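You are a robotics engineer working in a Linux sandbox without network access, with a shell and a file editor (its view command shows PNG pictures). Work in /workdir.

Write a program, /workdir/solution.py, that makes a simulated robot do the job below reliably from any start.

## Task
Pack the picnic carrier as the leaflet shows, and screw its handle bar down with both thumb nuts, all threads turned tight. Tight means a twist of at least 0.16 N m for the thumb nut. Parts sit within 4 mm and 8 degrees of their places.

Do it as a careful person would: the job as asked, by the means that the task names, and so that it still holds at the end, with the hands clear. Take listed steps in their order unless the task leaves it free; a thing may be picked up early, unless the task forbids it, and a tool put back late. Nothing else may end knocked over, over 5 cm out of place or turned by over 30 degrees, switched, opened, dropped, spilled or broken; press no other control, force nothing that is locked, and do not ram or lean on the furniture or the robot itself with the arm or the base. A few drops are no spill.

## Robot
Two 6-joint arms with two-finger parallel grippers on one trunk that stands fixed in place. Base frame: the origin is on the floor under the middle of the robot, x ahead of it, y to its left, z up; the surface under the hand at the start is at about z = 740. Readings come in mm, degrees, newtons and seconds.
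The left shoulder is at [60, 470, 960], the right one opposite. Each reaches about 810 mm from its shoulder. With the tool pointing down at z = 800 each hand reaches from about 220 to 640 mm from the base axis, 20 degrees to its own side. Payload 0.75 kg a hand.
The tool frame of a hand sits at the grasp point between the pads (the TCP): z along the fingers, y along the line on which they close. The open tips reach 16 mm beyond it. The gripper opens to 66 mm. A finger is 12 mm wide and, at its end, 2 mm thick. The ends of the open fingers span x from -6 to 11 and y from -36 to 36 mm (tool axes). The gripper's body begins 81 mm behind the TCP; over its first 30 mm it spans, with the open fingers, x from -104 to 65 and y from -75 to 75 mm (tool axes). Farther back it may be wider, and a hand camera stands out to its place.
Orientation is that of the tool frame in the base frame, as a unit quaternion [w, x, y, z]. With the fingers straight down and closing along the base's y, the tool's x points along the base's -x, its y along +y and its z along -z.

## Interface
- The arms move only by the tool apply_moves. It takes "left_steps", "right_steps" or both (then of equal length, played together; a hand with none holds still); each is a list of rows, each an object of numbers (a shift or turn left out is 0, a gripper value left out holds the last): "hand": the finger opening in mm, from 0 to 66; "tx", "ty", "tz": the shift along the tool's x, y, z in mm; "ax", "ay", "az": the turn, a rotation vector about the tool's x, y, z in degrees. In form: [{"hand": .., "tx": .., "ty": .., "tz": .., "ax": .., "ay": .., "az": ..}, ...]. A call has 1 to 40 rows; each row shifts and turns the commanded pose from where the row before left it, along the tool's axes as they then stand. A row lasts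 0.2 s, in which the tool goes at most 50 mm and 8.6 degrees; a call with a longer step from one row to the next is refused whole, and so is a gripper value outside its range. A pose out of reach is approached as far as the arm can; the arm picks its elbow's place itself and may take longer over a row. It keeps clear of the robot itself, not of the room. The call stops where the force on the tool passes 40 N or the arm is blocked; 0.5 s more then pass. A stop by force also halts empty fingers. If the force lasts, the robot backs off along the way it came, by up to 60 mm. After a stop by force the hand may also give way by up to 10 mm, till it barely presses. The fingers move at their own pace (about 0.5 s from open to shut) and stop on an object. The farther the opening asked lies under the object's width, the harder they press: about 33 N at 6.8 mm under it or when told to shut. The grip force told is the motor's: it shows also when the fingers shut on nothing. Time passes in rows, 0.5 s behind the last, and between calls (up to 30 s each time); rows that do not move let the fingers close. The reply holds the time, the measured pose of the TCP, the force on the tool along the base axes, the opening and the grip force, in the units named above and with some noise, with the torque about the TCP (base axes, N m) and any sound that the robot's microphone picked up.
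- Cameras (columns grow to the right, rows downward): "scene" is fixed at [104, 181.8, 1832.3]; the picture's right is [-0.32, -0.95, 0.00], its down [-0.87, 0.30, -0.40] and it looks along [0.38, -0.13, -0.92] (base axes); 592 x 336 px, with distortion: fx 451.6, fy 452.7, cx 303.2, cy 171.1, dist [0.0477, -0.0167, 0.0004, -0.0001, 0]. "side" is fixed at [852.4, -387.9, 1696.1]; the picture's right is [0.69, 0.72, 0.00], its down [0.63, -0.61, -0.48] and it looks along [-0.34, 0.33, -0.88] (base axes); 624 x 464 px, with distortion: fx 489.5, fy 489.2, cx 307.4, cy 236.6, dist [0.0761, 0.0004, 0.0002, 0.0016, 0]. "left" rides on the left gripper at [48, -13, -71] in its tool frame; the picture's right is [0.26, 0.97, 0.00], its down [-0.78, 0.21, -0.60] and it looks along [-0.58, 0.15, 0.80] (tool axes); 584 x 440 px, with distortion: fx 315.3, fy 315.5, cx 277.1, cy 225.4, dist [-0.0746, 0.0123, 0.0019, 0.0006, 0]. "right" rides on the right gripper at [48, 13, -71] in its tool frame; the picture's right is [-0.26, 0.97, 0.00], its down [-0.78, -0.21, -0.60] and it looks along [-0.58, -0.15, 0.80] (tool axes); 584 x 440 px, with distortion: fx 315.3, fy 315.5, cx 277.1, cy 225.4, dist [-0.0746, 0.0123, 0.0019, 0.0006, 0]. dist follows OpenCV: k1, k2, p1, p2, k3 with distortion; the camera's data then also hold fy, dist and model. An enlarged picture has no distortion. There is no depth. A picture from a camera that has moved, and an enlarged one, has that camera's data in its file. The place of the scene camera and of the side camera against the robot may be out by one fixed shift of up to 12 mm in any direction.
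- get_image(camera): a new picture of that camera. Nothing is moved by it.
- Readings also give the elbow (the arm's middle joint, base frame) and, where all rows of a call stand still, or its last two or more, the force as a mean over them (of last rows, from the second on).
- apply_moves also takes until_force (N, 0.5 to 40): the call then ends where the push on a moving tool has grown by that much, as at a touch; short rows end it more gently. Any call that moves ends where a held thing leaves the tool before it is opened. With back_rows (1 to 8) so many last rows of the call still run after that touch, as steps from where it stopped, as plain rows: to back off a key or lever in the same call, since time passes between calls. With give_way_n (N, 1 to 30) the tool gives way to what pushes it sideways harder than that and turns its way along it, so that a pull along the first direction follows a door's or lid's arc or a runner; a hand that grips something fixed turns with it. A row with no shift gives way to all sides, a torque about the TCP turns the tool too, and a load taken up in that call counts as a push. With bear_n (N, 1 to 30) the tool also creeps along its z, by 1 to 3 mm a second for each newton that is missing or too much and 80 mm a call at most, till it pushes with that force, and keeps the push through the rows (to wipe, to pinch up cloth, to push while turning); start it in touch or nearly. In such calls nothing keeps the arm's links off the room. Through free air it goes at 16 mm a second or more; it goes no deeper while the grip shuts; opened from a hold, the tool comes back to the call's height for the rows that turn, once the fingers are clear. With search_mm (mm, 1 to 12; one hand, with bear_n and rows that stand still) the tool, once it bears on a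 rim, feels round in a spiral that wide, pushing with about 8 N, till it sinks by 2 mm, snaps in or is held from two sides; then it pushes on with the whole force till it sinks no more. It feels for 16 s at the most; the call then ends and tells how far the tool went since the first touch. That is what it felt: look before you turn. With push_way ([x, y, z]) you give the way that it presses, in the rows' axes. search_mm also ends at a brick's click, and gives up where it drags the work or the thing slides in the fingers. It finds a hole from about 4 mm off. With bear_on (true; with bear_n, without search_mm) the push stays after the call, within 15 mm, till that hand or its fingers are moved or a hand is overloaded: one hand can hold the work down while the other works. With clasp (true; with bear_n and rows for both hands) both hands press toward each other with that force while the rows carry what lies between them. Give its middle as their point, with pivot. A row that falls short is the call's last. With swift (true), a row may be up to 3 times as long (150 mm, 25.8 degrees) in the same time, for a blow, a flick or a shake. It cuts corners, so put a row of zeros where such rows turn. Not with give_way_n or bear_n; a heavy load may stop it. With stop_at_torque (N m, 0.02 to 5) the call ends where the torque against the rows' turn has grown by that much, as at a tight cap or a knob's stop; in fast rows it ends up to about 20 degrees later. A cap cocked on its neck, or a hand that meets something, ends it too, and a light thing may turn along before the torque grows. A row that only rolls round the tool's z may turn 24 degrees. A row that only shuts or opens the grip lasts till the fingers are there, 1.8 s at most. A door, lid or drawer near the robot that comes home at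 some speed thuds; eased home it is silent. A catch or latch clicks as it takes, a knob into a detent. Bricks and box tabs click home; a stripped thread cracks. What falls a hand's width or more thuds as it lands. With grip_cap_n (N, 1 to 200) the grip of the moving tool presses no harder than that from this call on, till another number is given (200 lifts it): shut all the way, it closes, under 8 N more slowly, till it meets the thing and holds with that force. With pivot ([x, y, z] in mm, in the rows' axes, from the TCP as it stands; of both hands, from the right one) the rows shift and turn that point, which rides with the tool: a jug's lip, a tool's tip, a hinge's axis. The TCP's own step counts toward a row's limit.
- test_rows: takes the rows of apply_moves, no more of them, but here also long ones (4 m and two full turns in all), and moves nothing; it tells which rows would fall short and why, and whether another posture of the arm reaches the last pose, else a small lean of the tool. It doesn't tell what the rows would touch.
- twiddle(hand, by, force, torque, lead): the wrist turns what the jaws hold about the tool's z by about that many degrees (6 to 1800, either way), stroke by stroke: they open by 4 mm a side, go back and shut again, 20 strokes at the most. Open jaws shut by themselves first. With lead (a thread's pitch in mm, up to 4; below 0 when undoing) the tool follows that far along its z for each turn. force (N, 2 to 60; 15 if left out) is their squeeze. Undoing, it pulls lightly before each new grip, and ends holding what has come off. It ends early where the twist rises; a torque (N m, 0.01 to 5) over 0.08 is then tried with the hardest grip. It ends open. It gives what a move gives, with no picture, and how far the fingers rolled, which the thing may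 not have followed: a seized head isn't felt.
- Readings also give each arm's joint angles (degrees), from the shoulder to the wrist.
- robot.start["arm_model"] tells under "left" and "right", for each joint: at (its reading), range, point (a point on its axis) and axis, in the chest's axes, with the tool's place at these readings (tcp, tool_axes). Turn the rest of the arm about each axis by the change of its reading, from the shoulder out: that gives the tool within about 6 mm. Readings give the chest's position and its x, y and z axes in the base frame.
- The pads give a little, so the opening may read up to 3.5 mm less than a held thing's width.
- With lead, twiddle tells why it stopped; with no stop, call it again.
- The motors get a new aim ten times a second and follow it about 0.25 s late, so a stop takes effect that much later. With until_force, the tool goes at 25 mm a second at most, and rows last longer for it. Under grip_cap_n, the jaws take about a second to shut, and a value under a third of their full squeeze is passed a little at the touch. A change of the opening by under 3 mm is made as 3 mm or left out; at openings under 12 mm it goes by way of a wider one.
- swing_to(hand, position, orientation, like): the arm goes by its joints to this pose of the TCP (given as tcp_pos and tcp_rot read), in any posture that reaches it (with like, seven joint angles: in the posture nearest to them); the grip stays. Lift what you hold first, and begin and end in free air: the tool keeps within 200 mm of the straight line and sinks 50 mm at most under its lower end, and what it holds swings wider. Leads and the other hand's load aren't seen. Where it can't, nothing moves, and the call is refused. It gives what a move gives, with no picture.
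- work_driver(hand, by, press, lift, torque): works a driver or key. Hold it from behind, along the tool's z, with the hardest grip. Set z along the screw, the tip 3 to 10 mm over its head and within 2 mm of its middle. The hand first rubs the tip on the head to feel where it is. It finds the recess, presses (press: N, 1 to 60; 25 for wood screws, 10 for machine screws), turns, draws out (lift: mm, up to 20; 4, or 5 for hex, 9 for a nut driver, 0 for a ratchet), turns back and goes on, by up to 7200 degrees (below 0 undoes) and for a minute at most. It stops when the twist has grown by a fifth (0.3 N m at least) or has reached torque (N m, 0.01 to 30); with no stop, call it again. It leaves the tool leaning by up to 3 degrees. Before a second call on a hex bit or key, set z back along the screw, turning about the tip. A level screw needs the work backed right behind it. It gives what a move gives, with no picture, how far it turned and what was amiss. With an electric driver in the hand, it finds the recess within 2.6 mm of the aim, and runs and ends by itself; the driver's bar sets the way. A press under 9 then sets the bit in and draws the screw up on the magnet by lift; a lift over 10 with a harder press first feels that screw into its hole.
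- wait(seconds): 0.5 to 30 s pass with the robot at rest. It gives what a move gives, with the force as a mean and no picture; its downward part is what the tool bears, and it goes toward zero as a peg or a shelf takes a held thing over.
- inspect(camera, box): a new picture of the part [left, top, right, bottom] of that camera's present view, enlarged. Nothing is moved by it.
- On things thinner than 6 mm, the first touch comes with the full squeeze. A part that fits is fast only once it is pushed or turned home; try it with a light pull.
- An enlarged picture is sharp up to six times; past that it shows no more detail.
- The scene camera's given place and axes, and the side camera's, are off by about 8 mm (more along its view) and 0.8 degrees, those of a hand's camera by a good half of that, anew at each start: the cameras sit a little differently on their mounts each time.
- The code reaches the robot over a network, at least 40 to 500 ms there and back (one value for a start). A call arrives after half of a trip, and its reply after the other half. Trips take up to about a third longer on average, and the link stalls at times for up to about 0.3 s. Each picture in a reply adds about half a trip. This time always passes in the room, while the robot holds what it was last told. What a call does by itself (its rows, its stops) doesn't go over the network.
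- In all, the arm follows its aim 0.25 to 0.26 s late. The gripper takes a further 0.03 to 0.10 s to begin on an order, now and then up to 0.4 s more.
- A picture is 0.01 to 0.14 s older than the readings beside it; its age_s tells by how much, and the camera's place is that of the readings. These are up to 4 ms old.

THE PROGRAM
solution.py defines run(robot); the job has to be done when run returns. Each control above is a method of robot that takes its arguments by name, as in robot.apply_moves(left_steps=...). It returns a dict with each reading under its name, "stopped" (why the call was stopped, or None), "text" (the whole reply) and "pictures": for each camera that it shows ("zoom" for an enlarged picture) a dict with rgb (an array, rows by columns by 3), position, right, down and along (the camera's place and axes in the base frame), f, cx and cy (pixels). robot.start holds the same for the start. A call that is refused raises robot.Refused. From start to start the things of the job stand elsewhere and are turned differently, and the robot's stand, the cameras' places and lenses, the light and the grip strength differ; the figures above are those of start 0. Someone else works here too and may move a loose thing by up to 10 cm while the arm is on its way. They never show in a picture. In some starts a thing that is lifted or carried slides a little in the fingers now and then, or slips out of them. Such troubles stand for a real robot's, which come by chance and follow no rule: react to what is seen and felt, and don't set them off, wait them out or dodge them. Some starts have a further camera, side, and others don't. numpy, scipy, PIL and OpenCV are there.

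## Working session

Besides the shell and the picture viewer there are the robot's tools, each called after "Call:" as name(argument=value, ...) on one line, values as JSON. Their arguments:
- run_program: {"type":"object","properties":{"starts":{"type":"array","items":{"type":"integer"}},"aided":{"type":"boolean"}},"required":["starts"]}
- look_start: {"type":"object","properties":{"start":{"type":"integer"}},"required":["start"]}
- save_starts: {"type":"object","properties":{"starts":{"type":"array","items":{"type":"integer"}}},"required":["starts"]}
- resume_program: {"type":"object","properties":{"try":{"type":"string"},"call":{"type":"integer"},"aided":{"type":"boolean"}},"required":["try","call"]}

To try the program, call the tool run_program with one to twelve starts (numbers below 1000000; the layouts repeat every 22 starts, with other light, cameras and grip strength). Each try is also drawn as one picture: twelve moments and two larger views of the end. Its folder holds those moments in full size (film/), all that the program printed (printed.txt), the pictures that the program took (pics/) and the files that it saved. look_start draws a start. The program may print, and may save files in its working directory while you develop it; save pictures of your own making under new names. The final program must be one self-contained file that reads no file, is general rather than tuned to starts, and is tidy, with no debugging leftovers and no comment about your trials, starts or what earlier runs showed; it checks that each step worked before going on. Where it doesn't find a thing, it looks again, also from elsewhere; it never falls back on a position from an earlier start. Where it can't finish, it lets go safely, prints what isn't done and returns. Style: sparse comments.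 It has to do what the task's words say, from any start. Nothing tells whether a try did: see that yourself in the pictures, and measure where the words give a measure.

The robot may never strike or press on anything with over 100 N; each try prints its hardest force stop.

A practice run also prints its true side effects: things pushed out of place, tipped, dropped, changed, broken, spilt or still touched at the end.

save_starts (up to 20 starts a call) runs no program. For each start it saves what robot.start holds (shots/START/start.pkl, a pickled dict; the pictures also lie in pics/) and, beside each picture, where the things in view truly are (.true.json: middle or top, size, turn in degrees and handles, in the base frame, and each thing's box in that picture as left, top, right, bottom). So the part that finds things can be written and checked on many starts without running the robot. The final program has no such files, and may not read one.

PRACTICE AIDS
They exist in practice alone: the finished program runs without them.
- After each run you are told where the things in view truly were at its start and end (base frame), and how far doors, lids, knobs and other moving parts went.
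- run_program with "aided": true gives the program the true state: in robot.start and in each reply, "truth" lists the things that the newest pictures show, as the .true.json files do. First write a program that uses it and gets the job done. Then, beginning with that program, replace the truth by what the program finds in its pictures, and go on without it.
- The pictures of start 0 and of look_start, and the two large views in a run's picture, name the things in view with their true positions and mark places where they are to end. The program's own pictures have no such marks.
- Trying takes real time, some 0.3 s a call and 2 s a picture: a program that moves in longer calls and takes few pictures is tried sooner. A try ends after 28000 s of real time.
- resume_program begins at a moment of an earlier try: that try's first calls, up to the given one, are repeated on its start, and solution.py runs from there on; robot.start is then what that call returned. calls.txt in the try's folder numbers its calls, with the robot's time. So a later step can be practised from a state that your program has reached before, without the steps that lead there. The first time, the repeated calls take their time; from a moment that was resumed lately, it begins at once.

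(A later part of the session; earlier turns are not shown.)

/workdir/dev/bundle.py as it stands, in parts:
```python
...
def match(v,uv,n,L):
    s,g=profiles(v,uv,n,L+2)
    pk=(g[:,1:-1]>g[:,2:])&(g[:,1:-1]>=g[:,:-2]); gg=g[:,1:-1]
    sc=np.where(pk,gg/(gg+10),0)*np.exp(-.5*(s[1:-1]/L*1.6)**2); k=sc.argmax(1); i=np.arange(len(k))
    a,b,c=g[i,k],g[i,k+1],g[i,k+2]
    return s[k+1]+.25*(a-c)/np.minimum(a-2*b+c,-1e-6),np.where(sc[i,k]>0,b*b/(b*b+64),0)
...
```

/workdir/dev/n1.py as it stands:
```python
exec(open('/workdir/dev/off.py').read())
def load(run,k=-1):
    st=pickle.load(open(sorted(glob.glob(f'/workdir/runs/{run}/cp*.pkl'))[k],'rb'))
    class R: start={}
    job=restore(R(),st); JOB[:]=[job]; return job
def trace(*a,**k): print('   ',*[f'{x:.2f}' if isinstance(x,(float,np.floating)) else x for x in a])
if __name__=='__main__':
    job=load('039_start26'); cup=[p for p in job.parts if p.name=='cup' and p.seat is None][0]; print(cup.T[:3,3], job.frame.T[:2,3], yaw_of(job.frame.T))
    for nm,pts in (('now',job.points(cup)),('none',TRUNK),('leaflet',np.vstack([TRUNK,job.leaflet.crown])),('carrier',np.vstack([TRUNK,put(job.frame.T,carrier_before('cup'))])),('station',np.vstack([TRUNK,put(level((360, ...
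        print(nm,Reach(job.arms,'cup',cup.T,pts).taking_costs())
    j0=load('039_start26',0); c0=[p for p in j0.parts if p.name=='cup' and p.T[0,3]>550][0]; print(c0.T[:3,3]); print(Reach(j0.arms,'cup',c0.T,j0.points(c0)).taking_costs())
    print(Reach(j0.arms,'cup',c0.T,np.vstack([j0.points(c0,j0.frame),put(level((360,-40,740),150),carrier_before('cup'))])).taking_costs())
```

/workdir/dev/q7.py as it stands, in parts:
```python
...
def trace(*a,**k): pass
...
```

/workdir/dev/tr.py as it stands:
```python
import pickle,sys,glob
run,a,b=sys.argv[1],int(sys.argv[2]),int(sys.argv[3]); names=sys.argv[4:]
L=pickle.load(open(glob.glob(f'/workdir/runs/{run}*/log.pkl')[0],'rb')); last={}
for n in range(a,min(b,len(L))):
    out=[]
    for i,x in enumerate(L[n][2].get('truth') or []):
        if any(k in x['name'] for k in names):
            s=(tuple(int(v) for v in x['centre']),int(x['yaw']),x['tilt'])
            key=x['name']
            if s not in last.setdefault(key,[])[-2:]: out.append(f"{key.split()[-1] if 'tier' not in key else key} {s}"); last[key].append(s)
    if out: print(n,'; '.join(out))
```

```bash
cd /workdir && timeout 300 python3 dev/st.py 043; cat dev/st.py | head -40; grep -h 'centred' runs/04[0-3]_*/trace.txt | tr -d '[]' | awk '{z=$5; if (z>3.5) n++; t++} END {print n, t}'
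```

```text
043_start57 bar 0mm 0d lid(-1.6,1.6) | bar 0mm 0d lid(-1.6,1.6) | nut 0mm 0d lid(-0.9,0.8) | tig 0mm 0d lid(-0.2,1.5) | nut 0mm 0d lid(-0.9,0.8) | tig 4mm 2d lid(-0.9,1.1)
043_start62 bar 0mm 0d lid(0.1,0.2) | nut 1mm 0d lid(1.1,1.2) | tig 4mm -2d lid(0.0,1.5) | nut 0mm 0d lid(0.0,1.5) | tig 0mm 0d lid(0.0,1.5)
043_start63 bar 0mm 0d lid(0.6,0.8) | nut 0mm 0d lid(0.6,0.8) | tig 5mm -2d lid(0.0,1.1) | nut 1mm 0d lid(0.3,0.1) | tig 1mm 0d lid(1.3,0.4)
043_start66 bar 0mm 0d lid(-0.9,0.0) | nut 0mm 0d lid(-0.9,0.0) | tig 0mm 0d lid(-0.9,0.0) | nut 0mm 0d lid(-0.9,0.0) | nut 0mm 0d lid(-0.9,0.0) | tig 0mm 0d lid(-0.9,1.0)
043_start67 bar 0mm 0d lid(-0.9,-0.0) | nut 0mm 0d lid(-0.9,-0.0) | tig 0mm 0d lid(-0.9,-0.0) | nut 0mm 0d lid(-0.9,-0.0) | tig 0mm 0d lid(-0.9,-0.0)
043_start69 bar 0mm 0d lid(1.3,0.4) | nut 0mm 0d lid(1.3,0.4) | tig 0mm 0d lid(1.3,0.4) | nut 0mm 0d lid(1.3,0.4) | tig 0mm 0d lid(1.3,0.4)
043_start70 bar 0mm 0d lid(0.5,-0.0) | nut 0mm 0d lid(0.5,-0.0) | tig 4mm 2d lid(1.5,-0.2) | nut 45mm 12d lid(-2.5,1.6)
043_start71 bar 0mm 0d lid(-0.4,1.1) | nut 1mm 0d lid(0.3,-0.1) | tig 0mm -1d lid(0.3,-0.9) | nut 0mm 1d lid(0.3,-0.1) | tig 1mm -1d lid(-0.4,0.3)
043_start72 bar 1mm -1d lid(-0.4,-0.5) | bar 0mm 0d lid(-0.4,-0.5) | bar 0mm 0d lid(-0.4,-0.5) | bar 0mm 0d lid(-0.4,-0.5) | bar 0mm 0d lid(-0.4,-0.5) | bar 0mm 0d lid(-0.4,-0.5) | bar 0mm 0d lid(-0.4,-0.5) | bar 0mm 0d lid(-0.4,-0.5)
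043_start73 bar 0mm 0d lid(0.1,0.2) | nut 1mm 0d lid(0.2,-0.8) | tig 0mm 0d lid(1.2,-0.8) | nut 0mm 0d lid(1.2,-0.8) | tig 0mm 0d lid(1.2,-0.8)
043_start76 bar 0mm 0d lid(-0.6,-0.7) | nut 0mm 0d lid(-0.6,-0.7) | tig 1mm 0d lid(-0.4,0.3) | nut 1mm 0d lid(-0.6,-0.7) | tig 0mm 0d lid(-0.6,-0.7)
043_start81 bar 0mm 0d lid(-0.9,-1.0) | nut 0mm 0d lid(-0.9,-1.0) | tig 0mm 0d lid(-0.9,-1.0) | nut 0mm 0d lid(-0.9,0.0) | tig 0mm 0d lid(-0.9,0.0)
import pickle,sys,glob,re,numpy as np
# per tighten phase: motion of frame and lid relative to the frame
for run in sorted(sum((glob.glob(f'/workdir/runs/{r}*') for r in sys.argv[1:]),[])):
    try: L=pickle.load(open(run+'/log.pkl','rb'))
    except: continue
    marks=[(int(m[1]),m[2]) for m in re.finditer(r'===== (\d+) (\w+)',open(run+'/trace.txt').read())]+[(len(L)-1,'end')]
    def at(n):
        d={}
        for k in range(n,-1,-1):
            for x in L[k][2].get('truth') or []: d.setdefault(x['name'],x)
            if 'carrier frame' in d and 'tier lid' in d: break
        f,l=d['carrier frame'],d['tier lid']; a=np.radians(f['yaw']); R=np.array([[np.cos(a),np.sin(a)],[-np.sin(a),np.cos(a)]])
        return np.array(f['centre'][:2]),f['yaw'],R@(np.array(l['centre'][:2])-f['centre'][:2])+[47.15,0]
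    out=[]
    for (a,t),(b,_) in zip(marks,marks[1:]):
        if t in('tighten','nut','bar'):
            p,y,l=at(a); q,z,m=at(b); out.append(f'{t[:3]} {np.linalg.norm(q-p):.0f}mm {z-y:.0f}d lid({m[0]:.1f},{m[1]:.1f})')
    print(run[-11:],' | '.join(out))
67 435
```

```bash
cd /workdir && awk '$1>=740 && $1<=1110' runs/043_start72/trace.txt | cut -c1-190 | grep -v 'calib\|register\|  carrier' | uniq | head -120
```

```text
740   aligned [ 0.89 -1.67 21.66  0.05 -0.08 -0.13]
741   wiggled 7.60 [ 0.83 -0.07 11.31  0.29 -0.15  0.27]
743   held 0.59 152 [ 1.97  3.21 -6.76 -4.51  2.48  0.42] gap 9.90
743   bottom [ 1.76  0.66 13.84  0.03 -0.35  0.26]
746   held 0.52 150 [ 2.03  3.11 -6.64 -4.41  2.45 -0.05] gap 9.90
748   bars 0.33/189/-20.0 0.34/183/-15.9 0.35/184/-12.0 0.37/177/-7.7 0.39/169/-0.5 0.43/176/0.4 0.40/176/1.5 0.39/158/8.4 0.40/147/12.2 0.39/147/15.4 0.36/142/19.9
748   bar scene 0.43 176 [ 0.39 -1.37 -0.04  0.08  0.01 -0.19] [0.51 0.53 1.   0.98 0.99 0.35]
756   aligned [ 1.99  0.14 21.29  0.22 -0.12 -0.36]
757   wiggled 7.60 [ 0.95  0.48 17.03  0.56 -0.26 -0.02]
758   held 0.61 144 [  0.45   4.45 -10.71  -3.85   4.44  -0.17] gap 9.90
758   bottom [ 0.35  1.04 21.25  0.85 -1.56  0.29]
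761   held 0.54 147 [  0.44   4.52 -10.79  -3.63   4.56  -0.71] gap 9.90
763   bars 0.32/210/-20.0 0.33/204/-15.8 0.34/200/-11.8 0.35/194/-7.9 0.38/195/-4.5 0.46/183/3.1 0.48/180/3.6 0.42/179/5.4 0.39/165/12.2 0.38/154/16.8 0.39/152/20.2
763   bar scene 0.48 180 [ 3.64 -0.54  0.02  0.17 -0.01 -0.03] [0.48 0.55 1.   0.96 0.94 0.36]
770   aligned [ 1.36 -0.69 23.28 -0.08  0.21 -0.14]
771   wiggled 7.60 [ 1.4   1.17 19.23  1.09 -0.13 -0.11]
772   held 0.51 185 [11.36  5.86 -1.62 -4.77  6.22  0.19] gap 9.90
772   bottom [ 5.24  1.18  7.2  -1.19 -0.87 -1.02]
775   held 0.65 168 [10.95  6.11 -7.97 -5.06 12.05  0.83] gap 9.90
775   askew 13.10 0.00 0.1905342282819552
775 AGAIN the bar has slid too far in the fingers
779   held 0.06 214 [10.94  6.15 -7.99 -5.12 12.09  0.84] gap 9.90
781   down [ 3.74  2.47  1.55  0.93 -0.75  0.06]
786 spot bar 0.18 0.36 [ 0.62 -4.84  0.01  0.    0.01 -0.32] 0.98
797 EXAMINED lid 0.60 [-0.04  0.14  1.1  -0.5   0.05 -0.08]
807 EXAMINED lid 0.57 [ 0.25 -0.2   0.91  0.03 -0.09  0.51]
807 fetch bar 1.88 0 [358.35  -0.48]
810 spot bar 0.19 0.38 [ 0.01  0.06  0.03  0.01  0.01 -0.08] 1.00
813   near bar 0.16 0.31 0.90 271 [ 0.15 -0.15 -0.05 -0.01  0.06  0.04]
816 took bar right tilt 10.00 gap 9.60 [-0.35 -0.54  0.53 -0.11  0.05  0.3 ] q [ 34.  70.  35.   9.  66. -24.]
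818   held 0.12 163 [-0.38  0.04  0.53 -0.3   0.15 -0.38] gap 9.10
818 AGAIN the bar can not be made out in the fingers
822   held 0.13 165 [-0.36  0.27  0.58 -0.19  0.07  0.05] gap 9.10
824   down [-0.6   2.59  0.94  0.21 -0.03  0.06]
829 spot bar 0.18 0.37 [ 6.85 -9.53 -0.05 -0.02 -0.01 -0.18] 1.01
840 EXAMINED lid 0.60 [-0.22  0.15  1.   -0.16 -0.03 -0.46]
850 EXAMINED lid 0.56 [ 0.19 -0.1   0.85 -0.06 -0.03  0.37]
850 fetch bar 1.04 0 [358.35  -0.48]
853 spot bar 0.20 0.40 [14.38 -8.43 -0.01 -0.   -0.    0.35] 0.98
853 AGAIN the bar stands elsewhere
865 EXAMINED lid 0.55 [ 0.1   0.16  0.73 -0.36 -0.13 -0.24]
875 EXAMINED lid 0.60 [-0.47 -0.05  0.83 -0.28 -0.14 -0.11]
875 fetch bar 1.04 0 [358.35  -0.48]
878 spot bar 0.19 0.36 [-1.1   3.07  0.    0.   -0.   -0.1 ] 0.99
880   near bar 0.15 0.31 0.93 278 [ 0.02 -0.53  0.01  0.05  0.1  -0.08]
888 took bar right tilt 10.00 gap 9.80 [ 0.45 -1.8   0.02 -0.03  0.08 -0.08] q [30. 58. 58.  4. 54.  4.]
890   held 0.15 163 [ 0.4  -0.24 -0.06 -0.1   0.11 -0.37] gap 9.10
890 AGAIN the bar can not be made out in the fingers
894   held 0.04 165 [ 0.41 -0.24 -0.06 -0.12  0.12 -0.41] gap 9.10
896   down [ 0.25  1.33  1.43  0.25 -0.24  0.16]
901 spot bar 0.20 0.39 [ 6.92 -8.26 -0.04 -0.02 -0.01 -0.37] 1.00
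912 EXAMINED lid 0.57 [ 0.21 -0.15  1.03  0.09 -0.01  0.07]
922 EXAMINED lid 0.60 [-0.05  0.19  1.13 -0.51  0.05 -0.08]
922 fetch bar 1.04 0 [358.35  -0.48]
925 spot bar 0.18 0.37 [-0.92 -0.43 -0.01 -0.    0.    0.17] 1.00
928   near bar 0.14 0.28 0.90 268 [-0.53 -0.1  -0.14 -0.03  0.11  0.01]
931 took bar right tilt 10.00 gap 9.80 [ 0.79  0.01  0.92 -0.    0.39 -0.41] q [32. 56. 62.  4. 52.  6.]
932 STOP right stopped in row 3 (right hand): the held thing left the tool; the commanded pose is now the measured one
932 AGAIN the bar slipped from the hand
944 search bar None None None
944   leads []
944 searched
954 search bar None None None
954   leads []
954 searched
956 search bar None None None
956   leads [(0.27, [517.0, -178.0, 746.0], 22)]
966   study bar 0.17 [ 530.5  -170.5   734.13] 2.48
966 searched
977 EXAMINED lid 0.58 [ 0.11 -0.18  0.75  0.02 -0.12  0.18]
988 EXAMINED lid 0.60 [-0.08  0.18  0.98 -0.42 -0.04 -0.19]
988 fetch bar 1.04 0 [358.35  -0.48]
991 spot bar 0.19 0.39 [-4.45 -3.94  0.01  0.    0.   -0.03] 1.00
994   near bar 0.14 0.29 0.94 280 [ 0.04 -0.1  -0.02 -0.02  0.01 -0.01]
998 took bar right tilt 10.00 gap 9.40 [ 0.34 -0.12 -0.05  0.01  0.2   0.08] q [31. 56. 62.  4. 52.  4.]
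1000   held 0.10 165 [ 0.45  0.02 -0.02 -0.    0.25 -0.16] gap 9.10
1000 AGAIN the bar can not be made out in the fingers
1004   held 0.12 166 [ 0.49  0.09 -0.01  0.04  0.22 -0.03] gap 9.10
1006   down [ 0.68  2.76  0.81  0.31 -0.26  0.35]
1011 spot bar 0.17 0.35 [ 7.24 -9.79 -0.02 -0.01 -0.    0.31] 0.99
1022 EXAMINED lid 0.56 [ 0.26 -0.11  0.75 -0.11 -0.09  0.31]
1032 EXAMINED lid 0.56 [ 0.    0.05  0.67 -0.27 -0.1  -0.14]
1032 fetch bar 1.04 0 [358.35  -0.48]
1035 spot bar 0.19 0.38 [-0.26 -0.35  0.02  0.   -0.    0.29] 1.00
1037   near bar 0.14 0.28 0.91 272 [ 0.04 -0.21 -0.02  0.01  0.02 -0.05]
1040 took bar right tilt 10.00 gap 0.00 [ 0.17 -0.31  1.09 -0.08 -0.22 -0.54] q [31. 56. 62.  4. 52.  5.]
1040 AGAIN the bar is not in the fingers
1052 EXAMINED lid 0.56 [ 0.05  0.01  0.63 -0.25 -0.12  0.01]
1062 EXAMINED lid 0.58 [-0.01  0.02  0.68 -0.26 -0.14 -0.06]
1062 fetch bar 1.04 0 [358.35  -0.48]
1065 spot bar 0.19 0.39 [ 2.89 -1.22 -0.01 -0.   -0.   -0.44] 1.00
1068   near bar 0.14 0.27 0.90 274 [-0.01 -0.18 -0.05 -0.    0.05 -0.03]
1072 took bar right tilt 10.00 gap 9.40 [ 0.72  0.46  0.09 -0.07 -0.02 -0.11] q [31. 57. 61.  4. 52.  5.]
1073 STOP right stopped in row 3 (right hand): the held thing left the tool; the commanded pose is now the measured one
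1073 AGAIN the bar slipped from the hand
1085 search bar None None None
1085   leads []
1085 searched
1095 search bar None None None
1095   leads []
1095 searched
1097 search bar None None None
1097   leads [(0.37, [528.0, -163.0, 744.0], 22)]
1107   study bar 0.15 [ 542.94 -171.47  730.5 ] 11.35
1107 searched
1109 search bar None None None
1109   leads []
1109 searched
```

```bash
cd /workdir && awk '$1>=700 && $1<=740' runs/043_start72/trace.txt | cut -c1-230 | grep -v 'calib' | uniq; python3 dev/tr.py 043_start72 715 800 bar frame; ls runs/043_start72/o07[3-7]*
```

```text
700   near bar 0.53 0.67 0.89 268 [ 0.09  0.16 -0.16  0.18 -0.04  0.02]
705 took bar right tilt 10.00 gap 9.90 [ 0.18  0.28 -0.59 -0.19 -0.06 -0.44] q [ 17.  30. 112.  -2.  29.  28.]
707   held 0.71 168 [ 5.53  0.08  3.54 -0.59 -1.11 -0.01] gap 9.90
707   carrier 0.61 112 [ 0.56 -0.03 -1.57 -0.12  0.06 -0.32]
709   held 0.71 168 [ 5.51  0.12  3.39 -0.66 -1.1   0.  ] gap 9.90
709   carrier 0.62 112 [ 0.02  0.    0.35 -0.04 -0.01 -0.04]
711 register 0.56 688 [-0.19 -0.56  0.48  0.07  0.06 -0.02]
711   bars 0.35/186/-20.0 0.39/184/-16.0 0.38/182/-11.5 0.62/182/-3.4 0.63/182/-3.4 0.62/183/-3.3 0.38/170/3.4 0.34/166/7.5 0.36/145/11.4 0.36/139/15.8 0.34/135/19.6
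711   bar scene 0.62 183 [-3.31 -0.63  0.02  0.19 -0.07 -0.18] [0.48 0.35 0.99 0.86 0.95 0.32]
718   aligned [-0.57 -0.55 21.26 -0.05  0.1   0.07]
719   wiggled 7.60 [ 6.25 -1.02 12.31  0.4  -0.54 -0.39]
721   held 0.39 180 [-1.06  2.1  -0.35 -3.28  0.97  0.73] gap 9.90
721   carrier 0.53 125 [-0.05  0.01 -0.01 -0.03 -0.01  0.06]
721   bottom [ 0.93  3.02 16.9  -1.33 -0.89 -0.81]
724   held 0.39 181 [-1.14  2.13 -0.47 -3.66  1.03  0.8 ] gap 9.90
724   carrier 0.55 108 [ 0.13 -0.    0.13  0.06  0.    0.06]
726 register 0.54 688 [-0.11  0.01  0.25 -0.    0.03 -0.14]
726   bars 0.29/203/-19.9 0.30/201/-16.2 0.29/200/-12.0 0.31/196/-7.8 0.48/186/-0.8 0.47/185/-0.7 0.47/184/-0.6 0.32/170/8.1 0.34/160/11.2 0.34/158/15.7 0.32/153/19.7
726   bar scene 0.47 185 [-0.73 -1.17 -0.02 -0.1  -0.13  0.63] [0.54 0.42 0.99 0.94 0.95 0.34]
728   aligned [-0.05 -0.17 22.11 -0.11 -0.02 -0.19]
729   wiggled 7.60 [-0.85  1.13  8.71  0.25 -0.32  0.25]
731   held 0.49 183 [-2.08  2.73 -0.79 -3.63  1.24  0.19] gap 9.90
731   carrier 0.48 137 [ 0.2  -0.03 -0.11 -0.05  0.02 -0.01]
731   bottom [-2.2  -0.08  7.89  1.06  0.76  0.45]
734   held 0.51 180 [-2.07  2.63 -0.73 -3.68  1.35  0.33] gap 9.90
734   carrier 0.55 105 [-0.29  0.01 -0.1   0.02 -0.03 -0.04]
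736 register 0.57 628 [ 0.11  0.02  0.22  0.   -0.01  0.02]
736   bars 0.27/195/-20.0 0.28/194/-16.0 0.29/189/-11.5 0.31/185/-8.1 0.33/178/-3.8 0.59/178/4.3 0.59/180/4.4 0.59/179/4.5 0.39/157/11.7 0.38/147/16.1 0.39/147/19.5
736   bar scene 0.59 178 [ 4.33 -1.06 -0.11 -0.07 -0.09 -0.24] [0.47 0.41 1.   0.95 0.93 0.32]
740   aligned [ 0.89 -1.67 21.66  0.05 -0.08 -0.13]
715 frame ((361, 0, 836), -75, 0); bar ((362, 1, 955), -75, 1)
716 bar ((362, 1, 955), -76, 1)
718 bar ((361, 1, 956), -76, 1)
719 bar ((366, 0, 948), -76, 9)
720 bar ((366, 1, 948), -76, 9)
722 bar ((366, 1, 956), -76, 8)
723 bar ((365, 0, 955), -76, 8)
725 bar ((364, 0, 956), -75, 8)
727 bar ((364, 0, 954), -75, 7)
728 bar ((364, -1, 953), -76, 7)
729 bar ((363, -1, 939), -75, 5)
730 bar ((363, 0, 939), -75, 4)
732 bar ((363, 0, 951), -75, 4)
733 bar ((363, -1, 956), -76, 4)
735 bar ((362, -1, 956), -76, 4)
737 bar ((364, 0, 953), -75, 4)
738 bar ((364, 0, 953), -75, 5)
740 bar ((364, 1, 952), -75, 6)
741 bar ((364, 2, 942), -75, 7)
742 bar ((364, 2, 940), -75, 8)
744 bar ((364, 2, 949), -75, 8)
745 bar ((364, 3, 951), -75, 8)
746 bar ((364, 3, 952), -75, 8)
747 bar ((364, 3, 953), -75, 9)
749 bar ((365, 3, 951), -75, 11)
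750 bar ((366, 3, 951), -75, 12)
751 bar ((365, 3, 946), -75, 13)
753 bar ((365, 3, 947), -75, 13)
754 bar ((365, 3, 948), -75, 13)
757 bar ((364, 3, 943), -75, 10)
759 bar ((363, 3, 950), -75, 9)
760 bar ((363, 3, 951), -76, 10)
764 bar ((364, 3, 947), -75, 12)
765 bar ((365, 3, 946), -75, 12)
767 frame ((360, 1, 836), -76, 0); bar ((364, 4, 946), -76, 13)
771 bar ((364, 4, 943), -76, 14)
773 bar ((361, 6, 958), -77, 15)
774 bar ((363, 6, 957), -76, 14)
776 bar ((359, 9, 976), -77, 15)
777 bar ((360, 9, 976), -77, 15)
778 bar ((543, -87, 784), -120, 47)
780 bar ((547, -86, 770), -120, 49)
781 bar ((550, -87, 767), -120, 62)
782 bar ((551, -88, 767), -120, 64)
783 bar ((554, -90, 765), -120, 71)
784 bar ((567, -98, 752), -121, 111)
runs/043_start72/o0731_8held.jpg
runs/043_start72/o0731_9carrier.jpg
runs/043_start72/o0734_0held.jpg
runs/043_start72/o0734_1carrier.jpg
runs/043_start72/o0736_2reg.jpg
runs/043_start72/o0736_3bar2.jpg
runs/043_start72/o0736_4bar.jpg
runs/043_start72/o0743_5held.jpg
runs/043_start72/o0743_6carrier.jpg
runs/043_start72/o0746_7held.jpg
runs/043_start72/o0746_8carrier.jpg
runs/043_start72/o0748_0bar2.jpg
runs/043_start72/o0748_1bar.jpg
runs/043_start72/o0748_9reg.jpg
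runs/043_start72/o0758_2held.jpg
runs/043_start72/o0758_3carrier.jpg
runs/043_start72/o0761_4held.jpg
runs/043_start72/o0763_5reg.jpg
runs/043_start72/o0763_6bar2.jpg
runs/043_start72/o0763_7bar.jpg
runs/043_start72/o0772_8held.jpg
runs/043_start72/o0772_9carrier.jpg
runs/043_start72/o0775_0held.jpg
runs/043_start72/o0779_1held.jpg
```

```bash
cd /workdir && awk '$1>=520 && $1<=700' runs/043_start57/trace.txt | cut -c1-200 | grep -v 'calib\|register\|  carrier\|bars' | uniq | head -90; python3 dev/tr.py 043_start57 520 700 bar frame | head -50
```

```text
520   near bar 0.37 0.74 0.93 261 [-0.37  0.07  0.11 -0.24 -0.29 -0.11]
523 took bar right tilt 20.00 gap 10.10 [-0.42 -0.14  0.7   0.01 -0.02 -0.01] q [ -3.  37. 103.  29.  32. -81.]
525   held 0.77 178 [-0.38  0.    0.95  0.9  -0.74 -0.44] gap 10.10
527   held 0.76 176 [-0.33  0.02  1.11  0.96 -0.88 -0.51] gap 10.10
529   bar scene 0.58 373 [ 0.04  0.37  0.15 -0.29  0.17  0.07] [0.3  0.19 0.92 0.55 0.55 0.15]
531   aligned [ 0.41 -0.34 21.9  -0.09  0.03 -0.28]
532   wiggled 7.60 [ 2.73  3.42 17.25  1.3  -0.61  0.59]
533   held 0.60 178 [-0.1  -0.41  1.05  1.41 -0.36  0.03] gap 10.10
533   bottom [-3.68 -0.04 17.31  0.07  0.66 -0.38]
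536   held 0.71 170 [-0.15 -0.11  1.06  1.83 -0.37 -0.27] gap 10.10
538   bar scene 0.57 384 [ 0.48 -0.46  0.29  0.14  0.3   0.2 ] [0.26 0.19 0.87 0.56 0.54 0.16]
545   aligned [ 0.85 -0.37 23.13 -0.13 -0.22  0.08]
546   wiggled 7.60 [ 2.09  3.24 17.52  1.02 -0.88  0.02]
547   held 0.52 179 [ 0.36 -0.03  0.31  1.85 -0.01 -0.63] gap 10.10
547   bottom [-3.22 -0.37 17.68 -0.05  0.7   0.2 ]
550   held 0.69 175 [ 0.43 -0.06  0.48  2.52 -0.02 -1.09] gap 10.10
552   bar scene 0.58 387 [-0.3  -0.66 -0.36  0.17 -0.23  0.02] [0.24 0.18 0.84 0.52 0.53 0.15]
560   aligned [ 1.31  1.49 20.11 -0.09  0.19  0.08]
561   wiggled 7.60 [ 3.21  3.8  16.99  0.84 -0.57  0.09]
562   held 0.69 173 [ 0.1  -0.04  0.89  2.72  0.56 -1.51] gap 10.10
562   bottom [-4.8   0.24 17.26 -0.1   0.75  0.48]
565   held 0.70 172 [ 0.08 -0.08  0.87  2.67  0.55 -1.47] gap 10.10
567   bar scene 0.57 393 [-0.03 -0.85  0.31  0.17  0.25  0.12] [0.22 0.18 0.81 0.53 0.53 0.15]
575   aligned [-0.74  0.81 20.45  0.2   0.16  0.01]
576   wiggled 7.60 [ 2.79  1.48 17.47  0.9  -0.97  0.1 ]
577   held 0.65 181 [ 0.16 -0.    0.52  3.09  0.85 -1.79] gap 10.10
577   bottom [-2.31  1.94 17.51  0.36  0.66  0.14]
580   held 0.69 174 [ 0.18 -0.07  0.59  3.13  0.58 -1.66] gap 10.10
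582   bar scene 0.52 395 [-0.4  -0.54  0.26 -0.15  0.36 -0.06] [0.25 0.22 0.81 0.78 0.78 0.16]
590   aligned [-0.51  2.09 24.97  0.27 -0.07 -0.13]
591   wiggled 7.60 [ 2.39  4.63 17.86  1.01 -0.82  0.23]
592   held 0.68 179 [ 0.08 -0.1   0.55  3.6   0.86 -1.8 ] gap 10.10
592   bottom [-4.42 -0.7  17.5   0.46  0.65  0.22]
595   held 0.67 173 [ 0.11 -0.12  0.6   3.65  0.92 -1.77] gap 10.10
597   bar scene 0.58 416 [-0.16 -0.73  0.3   0.16  0.28  0.09] [0.21 0.18 0.81 0.55 0.53 0.15]
605   aligned [ 1.89 -0.3  20.61 -0.45 -0.22  0.21]
606   wiggled 7.60 [ 5.28  4.2  17.86  1.37 -1.01  0.23]
607   held 0.63 172 [ 0.17 -0.05  0.4   4.    1.55 -2.2 ] gap 10.10
607   bottom [-5.74  1.73 17.55  0.11  0.71  0.43]
610   held 0.67 173 [ 0.2  -0.11  0.46  3.95  1.57 -2.1 ] gap 10.10
612   bar scene 0.58 426 [-0.13 -0.72  0.2  -0.01  0.23  0.09] [0.21 0.17 0.79 0.54 0.54 0.15]
620   aligned [ 3.24  3.82 26.35  0.66 -0.73  0.23]
621   wiggled 7.60 [ 3.17  4.74 17.57  0.91 -0.78  0.34]
622   held 0.67 179 [ 0.23 -0.11  0.33  4.41  1.78 -2.58] gap 10.10
622   bottom [-5.11 -0.08 17.52  0.53  0.63  0.51]
623 AGAIN the bar does not go in
627   held 0.70 180 [ 1.06 -0.04 -1.96  4.02  2.26 -1.98] gap 10.10
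629   down [-0.38  1.73  0.46  0.1  -0.14 -0.05]
634 spot bar 0.41 0.78 [ 1.49  2.55  0.02 -0.01 -0.   -0.05] 0.99
644 EXAMINED lid 0.61 [-0.08  0.12  0.31  0.31  0.06  0.  ]
654 EXAMINED lid 0.60 [ 0.13 -0.02  0.12  0.54 -0.23 -0.12]
654 fetch bar 3.12 0 [398.58  22.41]
657 spot bar 0.41 0.78 [ 2.59  1.22  0.   -0.    0.   -0.07] 1.00
660   near bar 0.27 0.54 0.99 288 [ 0.75 -1.7   0.12  0.04  0.12  0.05]
665 took bar right tilt 20.00 gap 10.10 [ 1.34 -0.43 -0.04  0.05  0.21 -0.06] q [39. 57. 63. -6. 39. 11.]
667   held 0.46 173 [ 1.4  -0.31  0.01  0.4  -0.1   0.11] gap 10.10
669   held 0.49 172 [ 1.47 -0.44  0.2   0.14 -0.41  0.21] gap 10.10
671   bar scene 0.44 371 [-20.52  -0.32  -0.14  -0.6   -0.1    0.11] [0.33 0.34 0.96 0.85 0.82 0.22]
676   aligned [ 0.5   0.6  23.31  0.33 -0.09 -0.16]
677   wiggled 7.60 [-1.97  1.    7.92 -0.    0.07  0.63]
679   held 0.53 205 [-17.9   -0.36   5.83   0.28  -7.63  -0.17] gap 10.10
679   bottom [-4.41 -1.27  2.22  0.68  7.38  0.99]
682   held 0.54 203 [-17.93  -0.26   5.78   0.37  -7.69  -0.23] gap 10.10
684   bar scene 0.46 392 [-19.75  -0.39   0.09   0.78   0.05   0.22] [0.29 0.29 0.95 0.7  0.66 0.22]
692   aligned [ 0.92  0.4  22.17  0.16 -0.26 -0.12]
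693   wiggled 7.60 [ 1.22  2.68 17.56  0.81 -0.4   0.27]
694   held 0.60 192 [-37.16   0.42  10.11   0.88  -7.39  -0.78] gap 10.10
694   bottom [-2.39 -1.3  17.42 -0.42  0.53  0.49]
697   held 0.65 191 [-37.16   0.35  10.12   0.75  -7.28  -0.75] gap 10.10
699   bar scene 0.58 447 [-10.41  -0.32   0.09   0.55   0.     0.22] [0.33 0.22 0.94 0.55 0.52 0.17]
520 frame ((397, 24, 836), -134, 0); bar ((481, -440, 765), 52, 0)
524 bar ((398, 24, 976), 46, 0)
526 bar ((402, 24, 967), 45, 1)
527 bar ((401, 24, 967), 45, 1)
530 bar ((400, 25, 962), 45, 1)
531 bar ((397, 24, 961), 45, 1)
532 bar ((400, 27, 957), 45, 0)
534 bar ((400, 30, 967), 46, 0)
535 bar ((399, 27, 963), 46, 1)
536 bar ((399, 26, 963), 46, 1)
539 bar ((400, 26, 963), 46, 1)
542 bar ((398, 25, 959), 46, 1)
543 bar ((399, 25, 965), 46, 1)
544 bar ((400, 26, 963), 46, 1)
545 bar ((399, 24, 962), 46, 1)
546 bar ((400, 27, 957), 46, 0)
548 bar ((400, 29, 965), 46, 0)
549 bar ((398, 28, 964), 46, 0)
552 bar ((398, 28, 964), 46, 1)
553 bar ((399, 28, 962), 46, 1)
554 bar ((400, 27, 960), 45, 1)
555 bar ((401, 27, 960), 45, 1)
556 bar ((399, 26, 959), 46, 1)
557 bar ((400, 28, 960), 46, 1)
558 bar ((401, 27, 960), 45, 1)
559 bar ((400, 25, 959), 46, 1)
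560 bar ((400, 26, 960), 46, 1)
561 bar ((401, 28, 957), 46, 1)
563 bar ((402, 30, 963), 46, 1)
564 bar ((400, 26, 960), 46, 1)
565 bar ((399, 26, 960), 46, 1)
568 bar ((398, 26, 959), 46, 1)
569 bar ((398, 25, 958), 46, 1)
570 bar ((398, 25, 959), 46, 1)
571 bar ((399, 25, 960), 45, 1)
572 bar ((399, 24, 959), 46, 1)
573 bar ((398, 25, 959), 46, 1)
576 bar ((401, 25, 957), 46, 1)
577 bar ((400, 25, 957), 46, 1)
578 bar ((402, 27, 971), 46, 1)
579 bar ((399, 25, 961), 46, 1)
580 bar ((399, 25, 960), 46, 1)
583 bar ((398, 26, 962), 46, 1)
584 bar ((398, 26, 964), 46, 1)
585 bar ((400, 27, 964), 46, 1)
586 bar ((399, 27, 963), 46, 1)
587 bar ((398, 27, 962), 45, 1)
588 bar ((397, 26, 963), 46, 1)
589 bar ((397, 27, 964), 46, 1)
590 bar ((397, 26, 964), 45, 1)
```

```bash
cd /workdir && cat > dev/att.py <<'EOF'
import sys,glob,re,collections
# insertion attempts per kind
res=collections.defaultdict(list)
for run in sorted(sum((glob.glob(f'/workdir/runs/{r}*') for r in sys.argv[1:]),[])):
    try: t=open(run+'/trace.txt').read()
    except: continue
    cur=None;n=0
    for line in t.splitlines():
        m=re.match(r'===== \d+ (.*)',line)
        if m:
            if cur and n: res[cur].append((n,run[-11:]))
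            cur=m[1].split()[-1];n=0
        elif ' aligned ' in line: n+=1
    if cur and n: res[cur].append((n,run[-11:]))
for k,v in res.items():
    print(k,sorted(collections.Counter(n for n,_ in v).items()),[(r,n) for n,r in v if n>2])
EOF
python3 dev/att.py 03[7-9] 04; cat dev/q5.py; python3 dev/q5.py 043_start57 527 548 1
```

```text
283 [(1, 2)] []
305 [(1, 1)] []
324 [(1, 1)] []
344 [(1, 2)] []
362 [(1, 1)] []
383 [(1, 1)] []
403 [(1, 3)] []
424 [(1, 2)] []
446 [(1, 2)] []
468 [(1, 1)] []
504 [(1, 1)] []
527 [(1, 2)] []
675 [(1, 2)] []
220 [(1, 1)] []
243 [(1, 1)] []
262 [(1, 1)] []
304 [(1, 2)] []
327 [(1, 3)] []
347 [(1, 2)] []
368 [(2, 1)] []
411 [(1, 1), (2, 2)] []
438 [(1, 1)] []
456 [(1, 1), (9, 1)] [('037_start13', 9)]
592 [(1, 1), (2, 1)] []
718 [(1, 1)] []
280 [(1, 1)] []
307 [(1, 1)] []
351 [(1, 1)] []
376 [(1, 2), (2, 1)] []
416 [(1, 2)] []
440 [(1, 2)] []
462 [(1, 1)] []
487 [(1, 3)] []
511 [(1, 1)] []
534 [(1, 1)] []
560 [(1, 1)] []
704 [(1, 2)] []
238 [(1, 1)] []
265 [(1, 1)] []
245 [(1, 1)] []
268 [(1, 2)] []
287 [(1, 1)] []
309 [(1, 1)] []
348 [(2, 1)] []
477 [(1, 2)] []
494 [(1, 2), (2, 2)] []
532 [(1, 1), (8, 1)] [('040_start26', 8)]
553 [(1, 3)] []
630 [(1, 1), (2, 1)] []
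772 [(1, 1)] []
278 [(2, 1)] []
306 [(1, 1)] []
233 [(1, 1)] []
254 [(1, 1)] []
277 [(1, 3)] []
297 [(1, 1)] []
315 [(1, 2)] []
335 [(1, 1)] []
354 [(1, 1)] []
398 [(1, 3)] []
418 [(1, 3)] []
439 [(1, 2)] []
465 [(1, 2)] []
618 [(1, 1)] []
293 [(1, 1)] []
316 [(1, 1)] []
334 [(2, 1)] []
255 [(1, 1)] []
295 [(1, 2)] []
331 [(1, 1)] []
239 [(1, 1)] []
264 [(2, 1)] []
353 [(1, 1)] []
407 [(1, 1)] []
451 [(1, 1)] []
502 [(1, 2)] []
524 [(1, 3)] []
581 [(1, 3)] []
610 [(1, 1)] []
430 [(1, 2)] []
454 [(1, 2)] []
485 [(1, 1), (2, 1)] []
555 [(1, 3), (2, 1), (3, 1)] [('041_start47', 3)]
576 [(1, 1)] []
685 [(1, 3)] []
728 [(1, 3)] []
751 [(1, 3)] []
275 [(1, 1)] []
319 [(1, 1)] []
370 [(1, 1)] []
394 [(1, 1)] []
537 [(1, 2)] []
570 [(1, 2)] []
591 [(1, 1), (7, 1)] [('039_start30', 7)]
688 [(1, 2), (7, 1)] [('043_start57', 7)]
724 [(1, 3)] []
841 [(1, 1)] []
544 [(7, 1)] [('039_start31', 7)]
716 [(1, 1)] []
731 [(1, 1)] []
750 [(1, 3)] []
774 [(1, 1)] []
793 [(1, 1)] []
917 [(1, 1), (2, 1)] []
943 [(1, 1)] []
995 [(1, 2)] []
1069 [(1, 2)] []
1203 [(1, 1)] []
321 [(1, 1)] []
350 [(1, 2)] []
388 [(1, 1)] []
434 [(1, 2)] []
474 [(1, 2)] []
513 [(1, 1)] []
594 [(1, 1)] []
623 [(1, 2)] []
643 [(1, 2)] []
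802 [(2, 1)] []
393 [(1, 2)] []
429 [(1, 2)] []
744 [(1, 1), (2, 1)] []
780 [(1, 1), (2, 1)] []
896 [(1, 1)] []
925 [(1, 1)] []
1142 [(2, 1)] []
614 [(1, 1)] []
650 [(1, 4)] []
764 [(1, 1)] []
888 [(1, 1)] []
988 [(1, 1), (2, 1)] []
1081 [(1, 1)] []
1105 [(1, 1)] []
1130 [(1, 1)] []
1531 [(1, 1)] []
1559 [(1, 1)] []
1600 [(2, 1)] []
1646 [(1, 1)] []
1829 [(1, 1)] []
790 [(1, 2)] []
922 [(1, 2)] []
945 [(1, 1)] []
969 [(1, 1)] []
1137 [(1, 1)] []
1349 [(1, 1)] []
1373 [(1, 1)] []
1395 [(1, 1)] []
1434 [(1, 1)] []
1463 [(1, 1)] []
1555 [(2, 1)] []
1655 [(1, 1)] []
1798 [(4, 1)] [('040_start33', 4)]
1344 [(1, 1)] []
1375 [(1, 1)] []
1402 [(1, 1)] []
1426 [(1, 1)] []
1454 [(1, 1)] []
1479 [(1, 1)] []
1507 [(1, 1)] []
1541 [(1, 1)] []
1565 [(1, 1)] []
1601 [(2, 1)] []
1634 [(1, 1)] []
1742 [(1, 1)] []
1881 [(1, 1)] []
399 [(1, 1)] []
515 [(1, 2)] []
1008 [(1, 1)] []
1045 [(1, 1)] []
1146 [(1, 1)] []
1361 [(1, 1)] []
1440 [(1, 2)] []
1723 [(1, 1)] []
619 [(1, 3), (7, 1)] [('040_start36', 7)]
866 [(1, 1)] []
893 [(1, 2)] []
926 [(1, 1)] []
951 [(1, 1)] []
1046 [(1, 2)] []
1093 [(1, 1)] []
1123 [(1, 2)] []
1151 [(1, 2)] []
1471 [(1, 1)] []
1598 [(4, 1)] [('040_start36', 4)]
377 [(1, 1)] []
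386 [(1, 2)] []
464 [(1, 1), (7, 1)] [('043_start72', 7)]
495 [(1, 1)] []
625 [(1, 3)] []
651 [(1, 2)] []
681 [(1, 1)] []
708 [(1, 2)] []
730 [(1, 3)] []
756 [(1, 1)] []
883 [(1, 1)] []
343 [(1, 2)] []
381 [(1, 1)] []
409 [(1, 1)] []
441 [(1, 1)] []
469 [(1, 1)] []
536 [(1, 2)] []
566 [(1, 1)] []
604 [(1, 3)] []
629 [(1, 1), (2, 1), (8, 1)] [('041_start39', 8)]
734 [(1, 1)] []
762 [(1, 1)] []
879 [(2, 1)] []
405 [(1, 1), (6, 1)] [('042_start46', 6)]
447 [(1, 1)] []
533 [(1, 2)] []
567 [(1, 2)] []
679 [(1, 1)] []
706 [(1, 1)] []
727 [(1, 1)] []
749 [(1, 1)] []
935 [(1, 1)] []
369 [(7, 1)] [('041_start41', 7)]
490 [(1, 1)] []
521 [(1, 1)] []
554 [(1, 2)] []
590 [(1, 1)] []
644 [(1, 2)] []
671 [(1, 2), (2, 1)] []
733 [(1, 1)] []
759 [(1, 1)] []
902 [(1, 1)] []
435 [(1, 1)] []
472 [(1, 1), (7, 1)] [('041_start44', 7)]
585 [(1, 2)] []
615 [(1, 1)] []
638 [(1, 1)] []
664 [(1, 2)] []
693 [(1, 1)] []
735 [(1, 3)] []
767 [(1, 1)] []
815 [(1, 1)] []
839 [(1, 2)] []
950 [(2, 1)] []
384 [(1, 1)] []
420 [(1, 1)] []
457 [(1, 2)] []
491 [(1, 3)] []
523 [(1, 2)] []
754 [(1, 1)] []
777 [(1, 1)] []
803 [(1, 1)] []
833 [(1, 1)] []
868 [(1, 1)] []
891 [(1, 2)] []
1023 [(1, 1)] []
391 [(1, 1)] []
432 [(1, 1)] []
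466 [(1, 2)] []
501 [(8, 1)] [('041_start46', 8)]
632 [(1, 1), (24, 1)] [('041_start46', 24)]
358 [(1, 1), (8, 1)] [('041_start47', 8)]
525 [(1, 2)] []
595 [(1, 2)] []
666 [(1, 3)] []
694 [(1, 2), (2, 1)] []
729 [(1, 1)] []
769 [(4, 1)] [('041_start47', 4)]
832 [(1, 1)] []
946 [(1, 1)] []
402 [(1, 1)] []
433 [(1, 1)] []
460 [(1, 1)] []
493 [(1, 1)] []
602 [(1, 1)] []
636 [(1, 2)] []
661 [(1, 1)] []
711 [(1, 2)] []
844 [(1, 1)] []
372 [(1, 2)] []
408 [(1, 1)] []
443 [(1, 1)] []
478 [(1, 1)] []
510 [(1, 3)] []
547 [(1, 1)] []
578 [(1, 1)] []
603 [(1, 1)] []
707 [(1, 1)] []
871 [(1, 2)] []
568 [(1, 1)] []
599 [(1, 1)] []
713 [(1, 2)] []
739 [(1, 2)] []
766 [(1, 2)] []
791 [(1, 1)] []
813 [(1, 1), (2, 1)] []
837 [(1, 1)] []
864 [(1, 1)] []
355 [(1, 1)] []
390 [(1, 2)] []
422 [(1, 1)] []
455 [(1, 1)] []
484 [(1, 1)] []
542 [(1, 2)] []
569 [(1, 2)] []
600 [(1, 2)] []
626 [(1, 4)] []
648 [(1, 1)] []
676 [(1, 1)] []
819 [(1, 1)] []
489 [(1, 1)] []
509 [(1, 1)] []
552 [(1, 1)] []
593 [(1, 1)] []
627 [(1, 1)] []
719 [(1, 2)] []
743 [(1, 1)] []
782 [(1, 2)] []
909 [(1, 1)] []
665 [(1, 2)] []
691 [(1, 2)] []
779 [(1, 1)] []
800 [(1, 2)] []
836 [(1, 1)] []
967 [(1, 1)] []
479 [(2, 1)] []
528 [(1, 1)] []
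548 [(1, 1)] []
601 [(1, 1), (4, 1)] [('042_start53', 4)]
662 [(1, 1)] []
699 [(1, 2)] []
748 [(2, 1)] []
823 [(1, 1)] []
847 [(1, 2)] []
1067 [(1, 1)] []
467 [(1, 1)] []
488 [(1, 1)] []
824 [(1, 1)] []
872 [(1, 1)] []
899 [(1, 2)] []
923 [(1, 1)] []
949 [(1, 1)] []
989 [(1, 1)] []
514 [(1, 3)] []
634 [(1, 1)] []
656 [(1, 1)] []
680 [(2, 1)] []
726 [(1, 1)] []
771 [(1, 1)] []
807 [(1, 1)] []
953 [(1, 1)] []
522 [(1, 1)] []
775 [(1, 1)] []
801 [(1, 1)] []
826 [(1, 1)] []
848 [(1, 1)] []
875 [(1, 1)] []
1100 [(1, 1)] []
301 [(1, 1)] []
392 [(1, 1)] []
486 [(1, 1)] []
551 [(1, 1), (3, 1)] [('043_start76', 3)]
589 [(1, 2)] []
794 [(1, 1)] []
818 [(1, 1)] []
865 [(1, 1)] []
1007 [(1, 1)] []
1177 [(1, 1)] []
366 [(1, 1)] []
546 [(1, 1)] []
565 [(1, 3)] []
639 [(1, 2)] []
788 [(1, 1)] []
927 [(1, 1)] []
379 [(1, 1)] []
531 [(1, 1)] []
564 [(1, 2)] []
616 [(1, 1)] []
637 [(1, 1)] []
742 [(1, 1)] []
448 [(1, 1)] []
482 [(1, 1)] []
535 [(1, 1)] []
598 [(2, 1)] []
635 [(1, 1)] []
669 [(1, 1)] []
701 [(1, 2)] []
773 [(1, 1)] []
308 [(3, 1)] [('043_start57', 3)]
364 [(1, 2)] []
426 [(1, 1)] []
538 [(1, 1)] []
606 [(1, 2)] []
633 [(3, 1)] [('043_start57', 3)]
846 [(5, 1)] [('043_start57', 5)]
958 [(1, 1)] []
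1096 [(1, 1)] []
425 [(1, 1)] []
545 [(1, 1)] []
586 [(1, 1)] []
628 [(1, 1)] []
686 [(1, 1)] []
736 [(2, 1)] []
765 [(1, 1)] []
808 [(1, 2)] []
957 [(1, 1)] []
367 [(2, 1)] []
428 [(1, 2)] []
450 [(3, 1)] [('043_start63', 3)]
557 [(1, 1)] []
649 [(1, 2)] []
682 [(1, 1)] []
715 [(1, 1)] []
741 [(1, 1)] []
784 [(2, 1)] []
960 [(1, 1)] []
458 [(1, 1)] []
498 [(1, 1)] []
539 [(1, 1)] []
758 [(1, 3)] []
856 [(1, 1)] []
1047 [(1, 1)] []
414 [(1, 1)] []
582 [(1, 1)] []
695 [(1, 1)] []
737 [(1, 1)] []
913 [(1, 1)] []
325 [(1, 1)] []
389 [(1, 1), (2, 1)] []
624 [(1, 1)] []
678 [(1, 1)] []
703 [(1, 1)] []
778 [(1, 1)] []
918 [(1, 1)] []
363 [(1, 1)] []
939 [(1, 1)] []
978 [(1, 1)] []
1002 [(1, 1)] []
1044 [(1, 1)] []
1089 [(1, 1)] []
1127 [(1, 1)] []
1172 [(1, 1)] []
1210 [(1, 1)] []
1231 [(1, 1)] []
1269 [(1, 1)] []
1305 [(1, 1)] []
1438 [(1, 1)] []
445 [(1, 1)] []
670 [(1, 1)] []
698 [(1, 1)] []
725 [(1, 1)] []
806 [(1, 1)] []
850 [(1, 1)] []
994 [(1, 1)] []
579 [(1, 1)] []
605 [(1, 1)] []
690 [(1, 1)] []
914 [(1, 1)] []
938 [(1, 1)] []
962 [(1, 1)] []
1010 [(5, 1)] [('043_start72', 5)]
471 [(1, 1)] []
673 [(1, 1)] []
786 [(1, 1)] []
812 [(1, 1)] []
860 [(3, 1)] [('043_start73', 3)]
1059 [(4, 1)] [('043_start73', 4)]
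611 [(1, 1)] []
674 [(1, 1)] []
705 [(1, 1)] []
984 [(1, 1)] []
410 [(1, 1)] []
452 [(1, 1)] []
496 [(1, 1)] []
584 [(2, 1)] []
exec(open('/workdir/dev/n1.py').read().split("if __name__")[0])
run,a,b,k=sys.argv[1],int(sys.argv[2]),int(sys.argv[3]),int(sys.argv[4])
job=load(run); arm=job.arms[k]; L=pickle.load(open(f'/workdir/runs/{run}/log.pkl','rb')); last=None
for n in range(a,b):
    nm,kw,r=L[n]
    if arm.side+'_tcp_pos' not in r: print(n,nm); continue
    arm.note(r); rows=kw.get(arm.side+'_steps',[]); fr=[x for x in r.get('truth') or [] if 'frame' in x['name'] or 'lid' in x['name']]
    print(n,nm[:5],len(rows),np.round(np.sum([[x.get(a,0) for a in ('tx','ty','tz','az')] for x in rows],0),1),'pad',put(arm.T,(0.5,0,10)).round(1),'tilt',round(tilt_of(arm.T@pose(R=turn(Y*180))),1),'q',arm.q.round(1),arm.gap,[(tuple(map(int,x['centre'])),x['tilt']) for x in fr])
527 get_image
528 inspect
529 inspect
530 apply 3 [ 6.   8.2 15.4 -0.7] pad [402.   24.1 978. ] tilt 19.2 q [57.3 50.2 36.3 -4.8 73.9 11.1] 10.1 [((397, 24, 836), 0), ((432, 58, 895), 0)]
531 apply 1 [ -3.3   0.6 -13.7   0. ] pad [399.6  23.8 977.7] tilt 18.9 q [57.5 50.1 36.4 -5.1 74.3 11.6] 10.1 [((397, 24, 836), 0), ((432, 58, 895), 0)]
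532 apply 25 [ 5.   0.5 13.4 -0.2] pad [401.4  26.6 973.1] tilt 20.3 q [57.3 49.4 38.9 -4.5 71.  10.6] 10.1 [((397, 24, 836), 0), ((432, 58, 895), 0)]
533 get_image
534 apply 3 [-7.3  0.1 -4.6 -1. ] pad [401.4  28.9 983. ] tilt 20.7 q [57.4 49.8 36.4 -4.4 72.7 10. ] 10.1 [((397, 24, 836), 0), ((432, 58, 895), 0)]
535 apply 2 [  1.2  -6.2 -10.8   1. ] pad [401.1  26.1 978.9] tilt 19.7 q [57.3 49.9 36.7 -4.3 73.2 10. ] 10.1 [((397, 24, 836), 0), ((432, 58, 895), 0)]
536 get_image
537 inspect
538 inspect
539 apply 1 [-0.3 -0.7  2.8  0.6] pad [402.2  25.2 979.8] tilt 19.8 q [56.8 49.7 36.9 -3.3 73.  10. ] 10.1 [((397, 24, 836), 0), ((432, 58, 895), 0)]
540 apply 1 [ 1.   5.9 -0.3 -0.5] pad [401.9  25.4 979.8] tilt 19.9 q [56.9 49.6 37.1 -3.4 72.8 10. ] 10.1 [((397, 24, 836), 0), ((432, 58, 895), 0)]
541 apply 1 [ 0.8  0.1 -0.   0. ] pad [401.5  25.8 979.3] tilt 19.9 q [57.  49.6 37.2 -3.6 72.8 10.2] 10.1 [((397, 24, 836), 0), ((432, 58, 895), 0)]
542 apply 1 [0.6 0.2 0.  0. ] pad [400.1  24.2 975.4] tilt 19.2 q [56.9 49.7 37.7 -3.4 72.9 10.2] 10.1 [((397, 24, 836), 0), ((432, 58, 895), 0)]
543 apply 1 [-3.9 -0.1 -4.1  0. ] pad [400.5  24.8 981.1] tilt 19.6 q [57.  49.6 36.8 -3.5 73.5 10.2] 10.1 [((397, 24, 836), 0), ((432, 58, 895), 0)]
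544 apply 1 [ 3.  -0.4  4.1 -0. ] pad [401.8  25.  979.7] tilt 19.9 q [56.9 49.5 37.3 -3.7 72.8 10.2] 10.1 [((397, 24, 836), 0), ((432, 58, 895), 0)]
545 apply 1 [ 5.6  0.6 13.8 -0. ] pad [401.2  23.9 978.5] tilt 19.4 q [57.  49.6 37.2 -3.8 73.3 10.1] 10.1 [((397, 24, 836), 0), ((432, 58, 895), 0)]
546 apply 25 [ 0.1 -0.  -0.3  0.1] pad [401.9  26.6 972.9] tilt 20.7 q [57.  49.  39.7 -3.8 70.1 10.4] 10.1 [((397, 24, 836), 0), ((432, 58, 895), 0)]
547 get_image
```

```bash
cd /workdir && grep -m3 '=====' runs/043_start57/trace.txt; sed -i "s/cur=m\[1\].split()\[-1\]/cur=[w for w in m[1].split() if not w[0].isdigit()][-1]/" dev/att.py; python3 dev/att.py 039 04 | cut -c1-700 | head -20
```

```text
===== 46 surveyed real 172
===== 100 green tier real 308
===== 161 divider real 364
real [(1, 513), (2, 31), (3, 6), (4, 5), (5, 2), (6, 1), (7, 7), (8, 4), (24, 1)] [('039_start30', 7), ('039_start31', 7), ('040_start26', 8), ('040_start33', 4), ('040_start36', 7), ('040_start36', 4), ('041_start39', 8), ('041_start41', 7), ('041_start44', 7), ('041_start46', 8), ('041_start46', 24), ('041_start47', 8), ('041_start47', 3), ('041_start47', 4), ('042_start46', 6), ('042_start53', 4), ('043_start57', 3), ('043_start57', 3), ('043_start57', 7), ('043_start57', 5), ('043_start63', 3), ('043_start72', 7), ('043_start72', 5), ('043_start73', 3), ('043_start73', 4), ('043_start76', 3)]
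```

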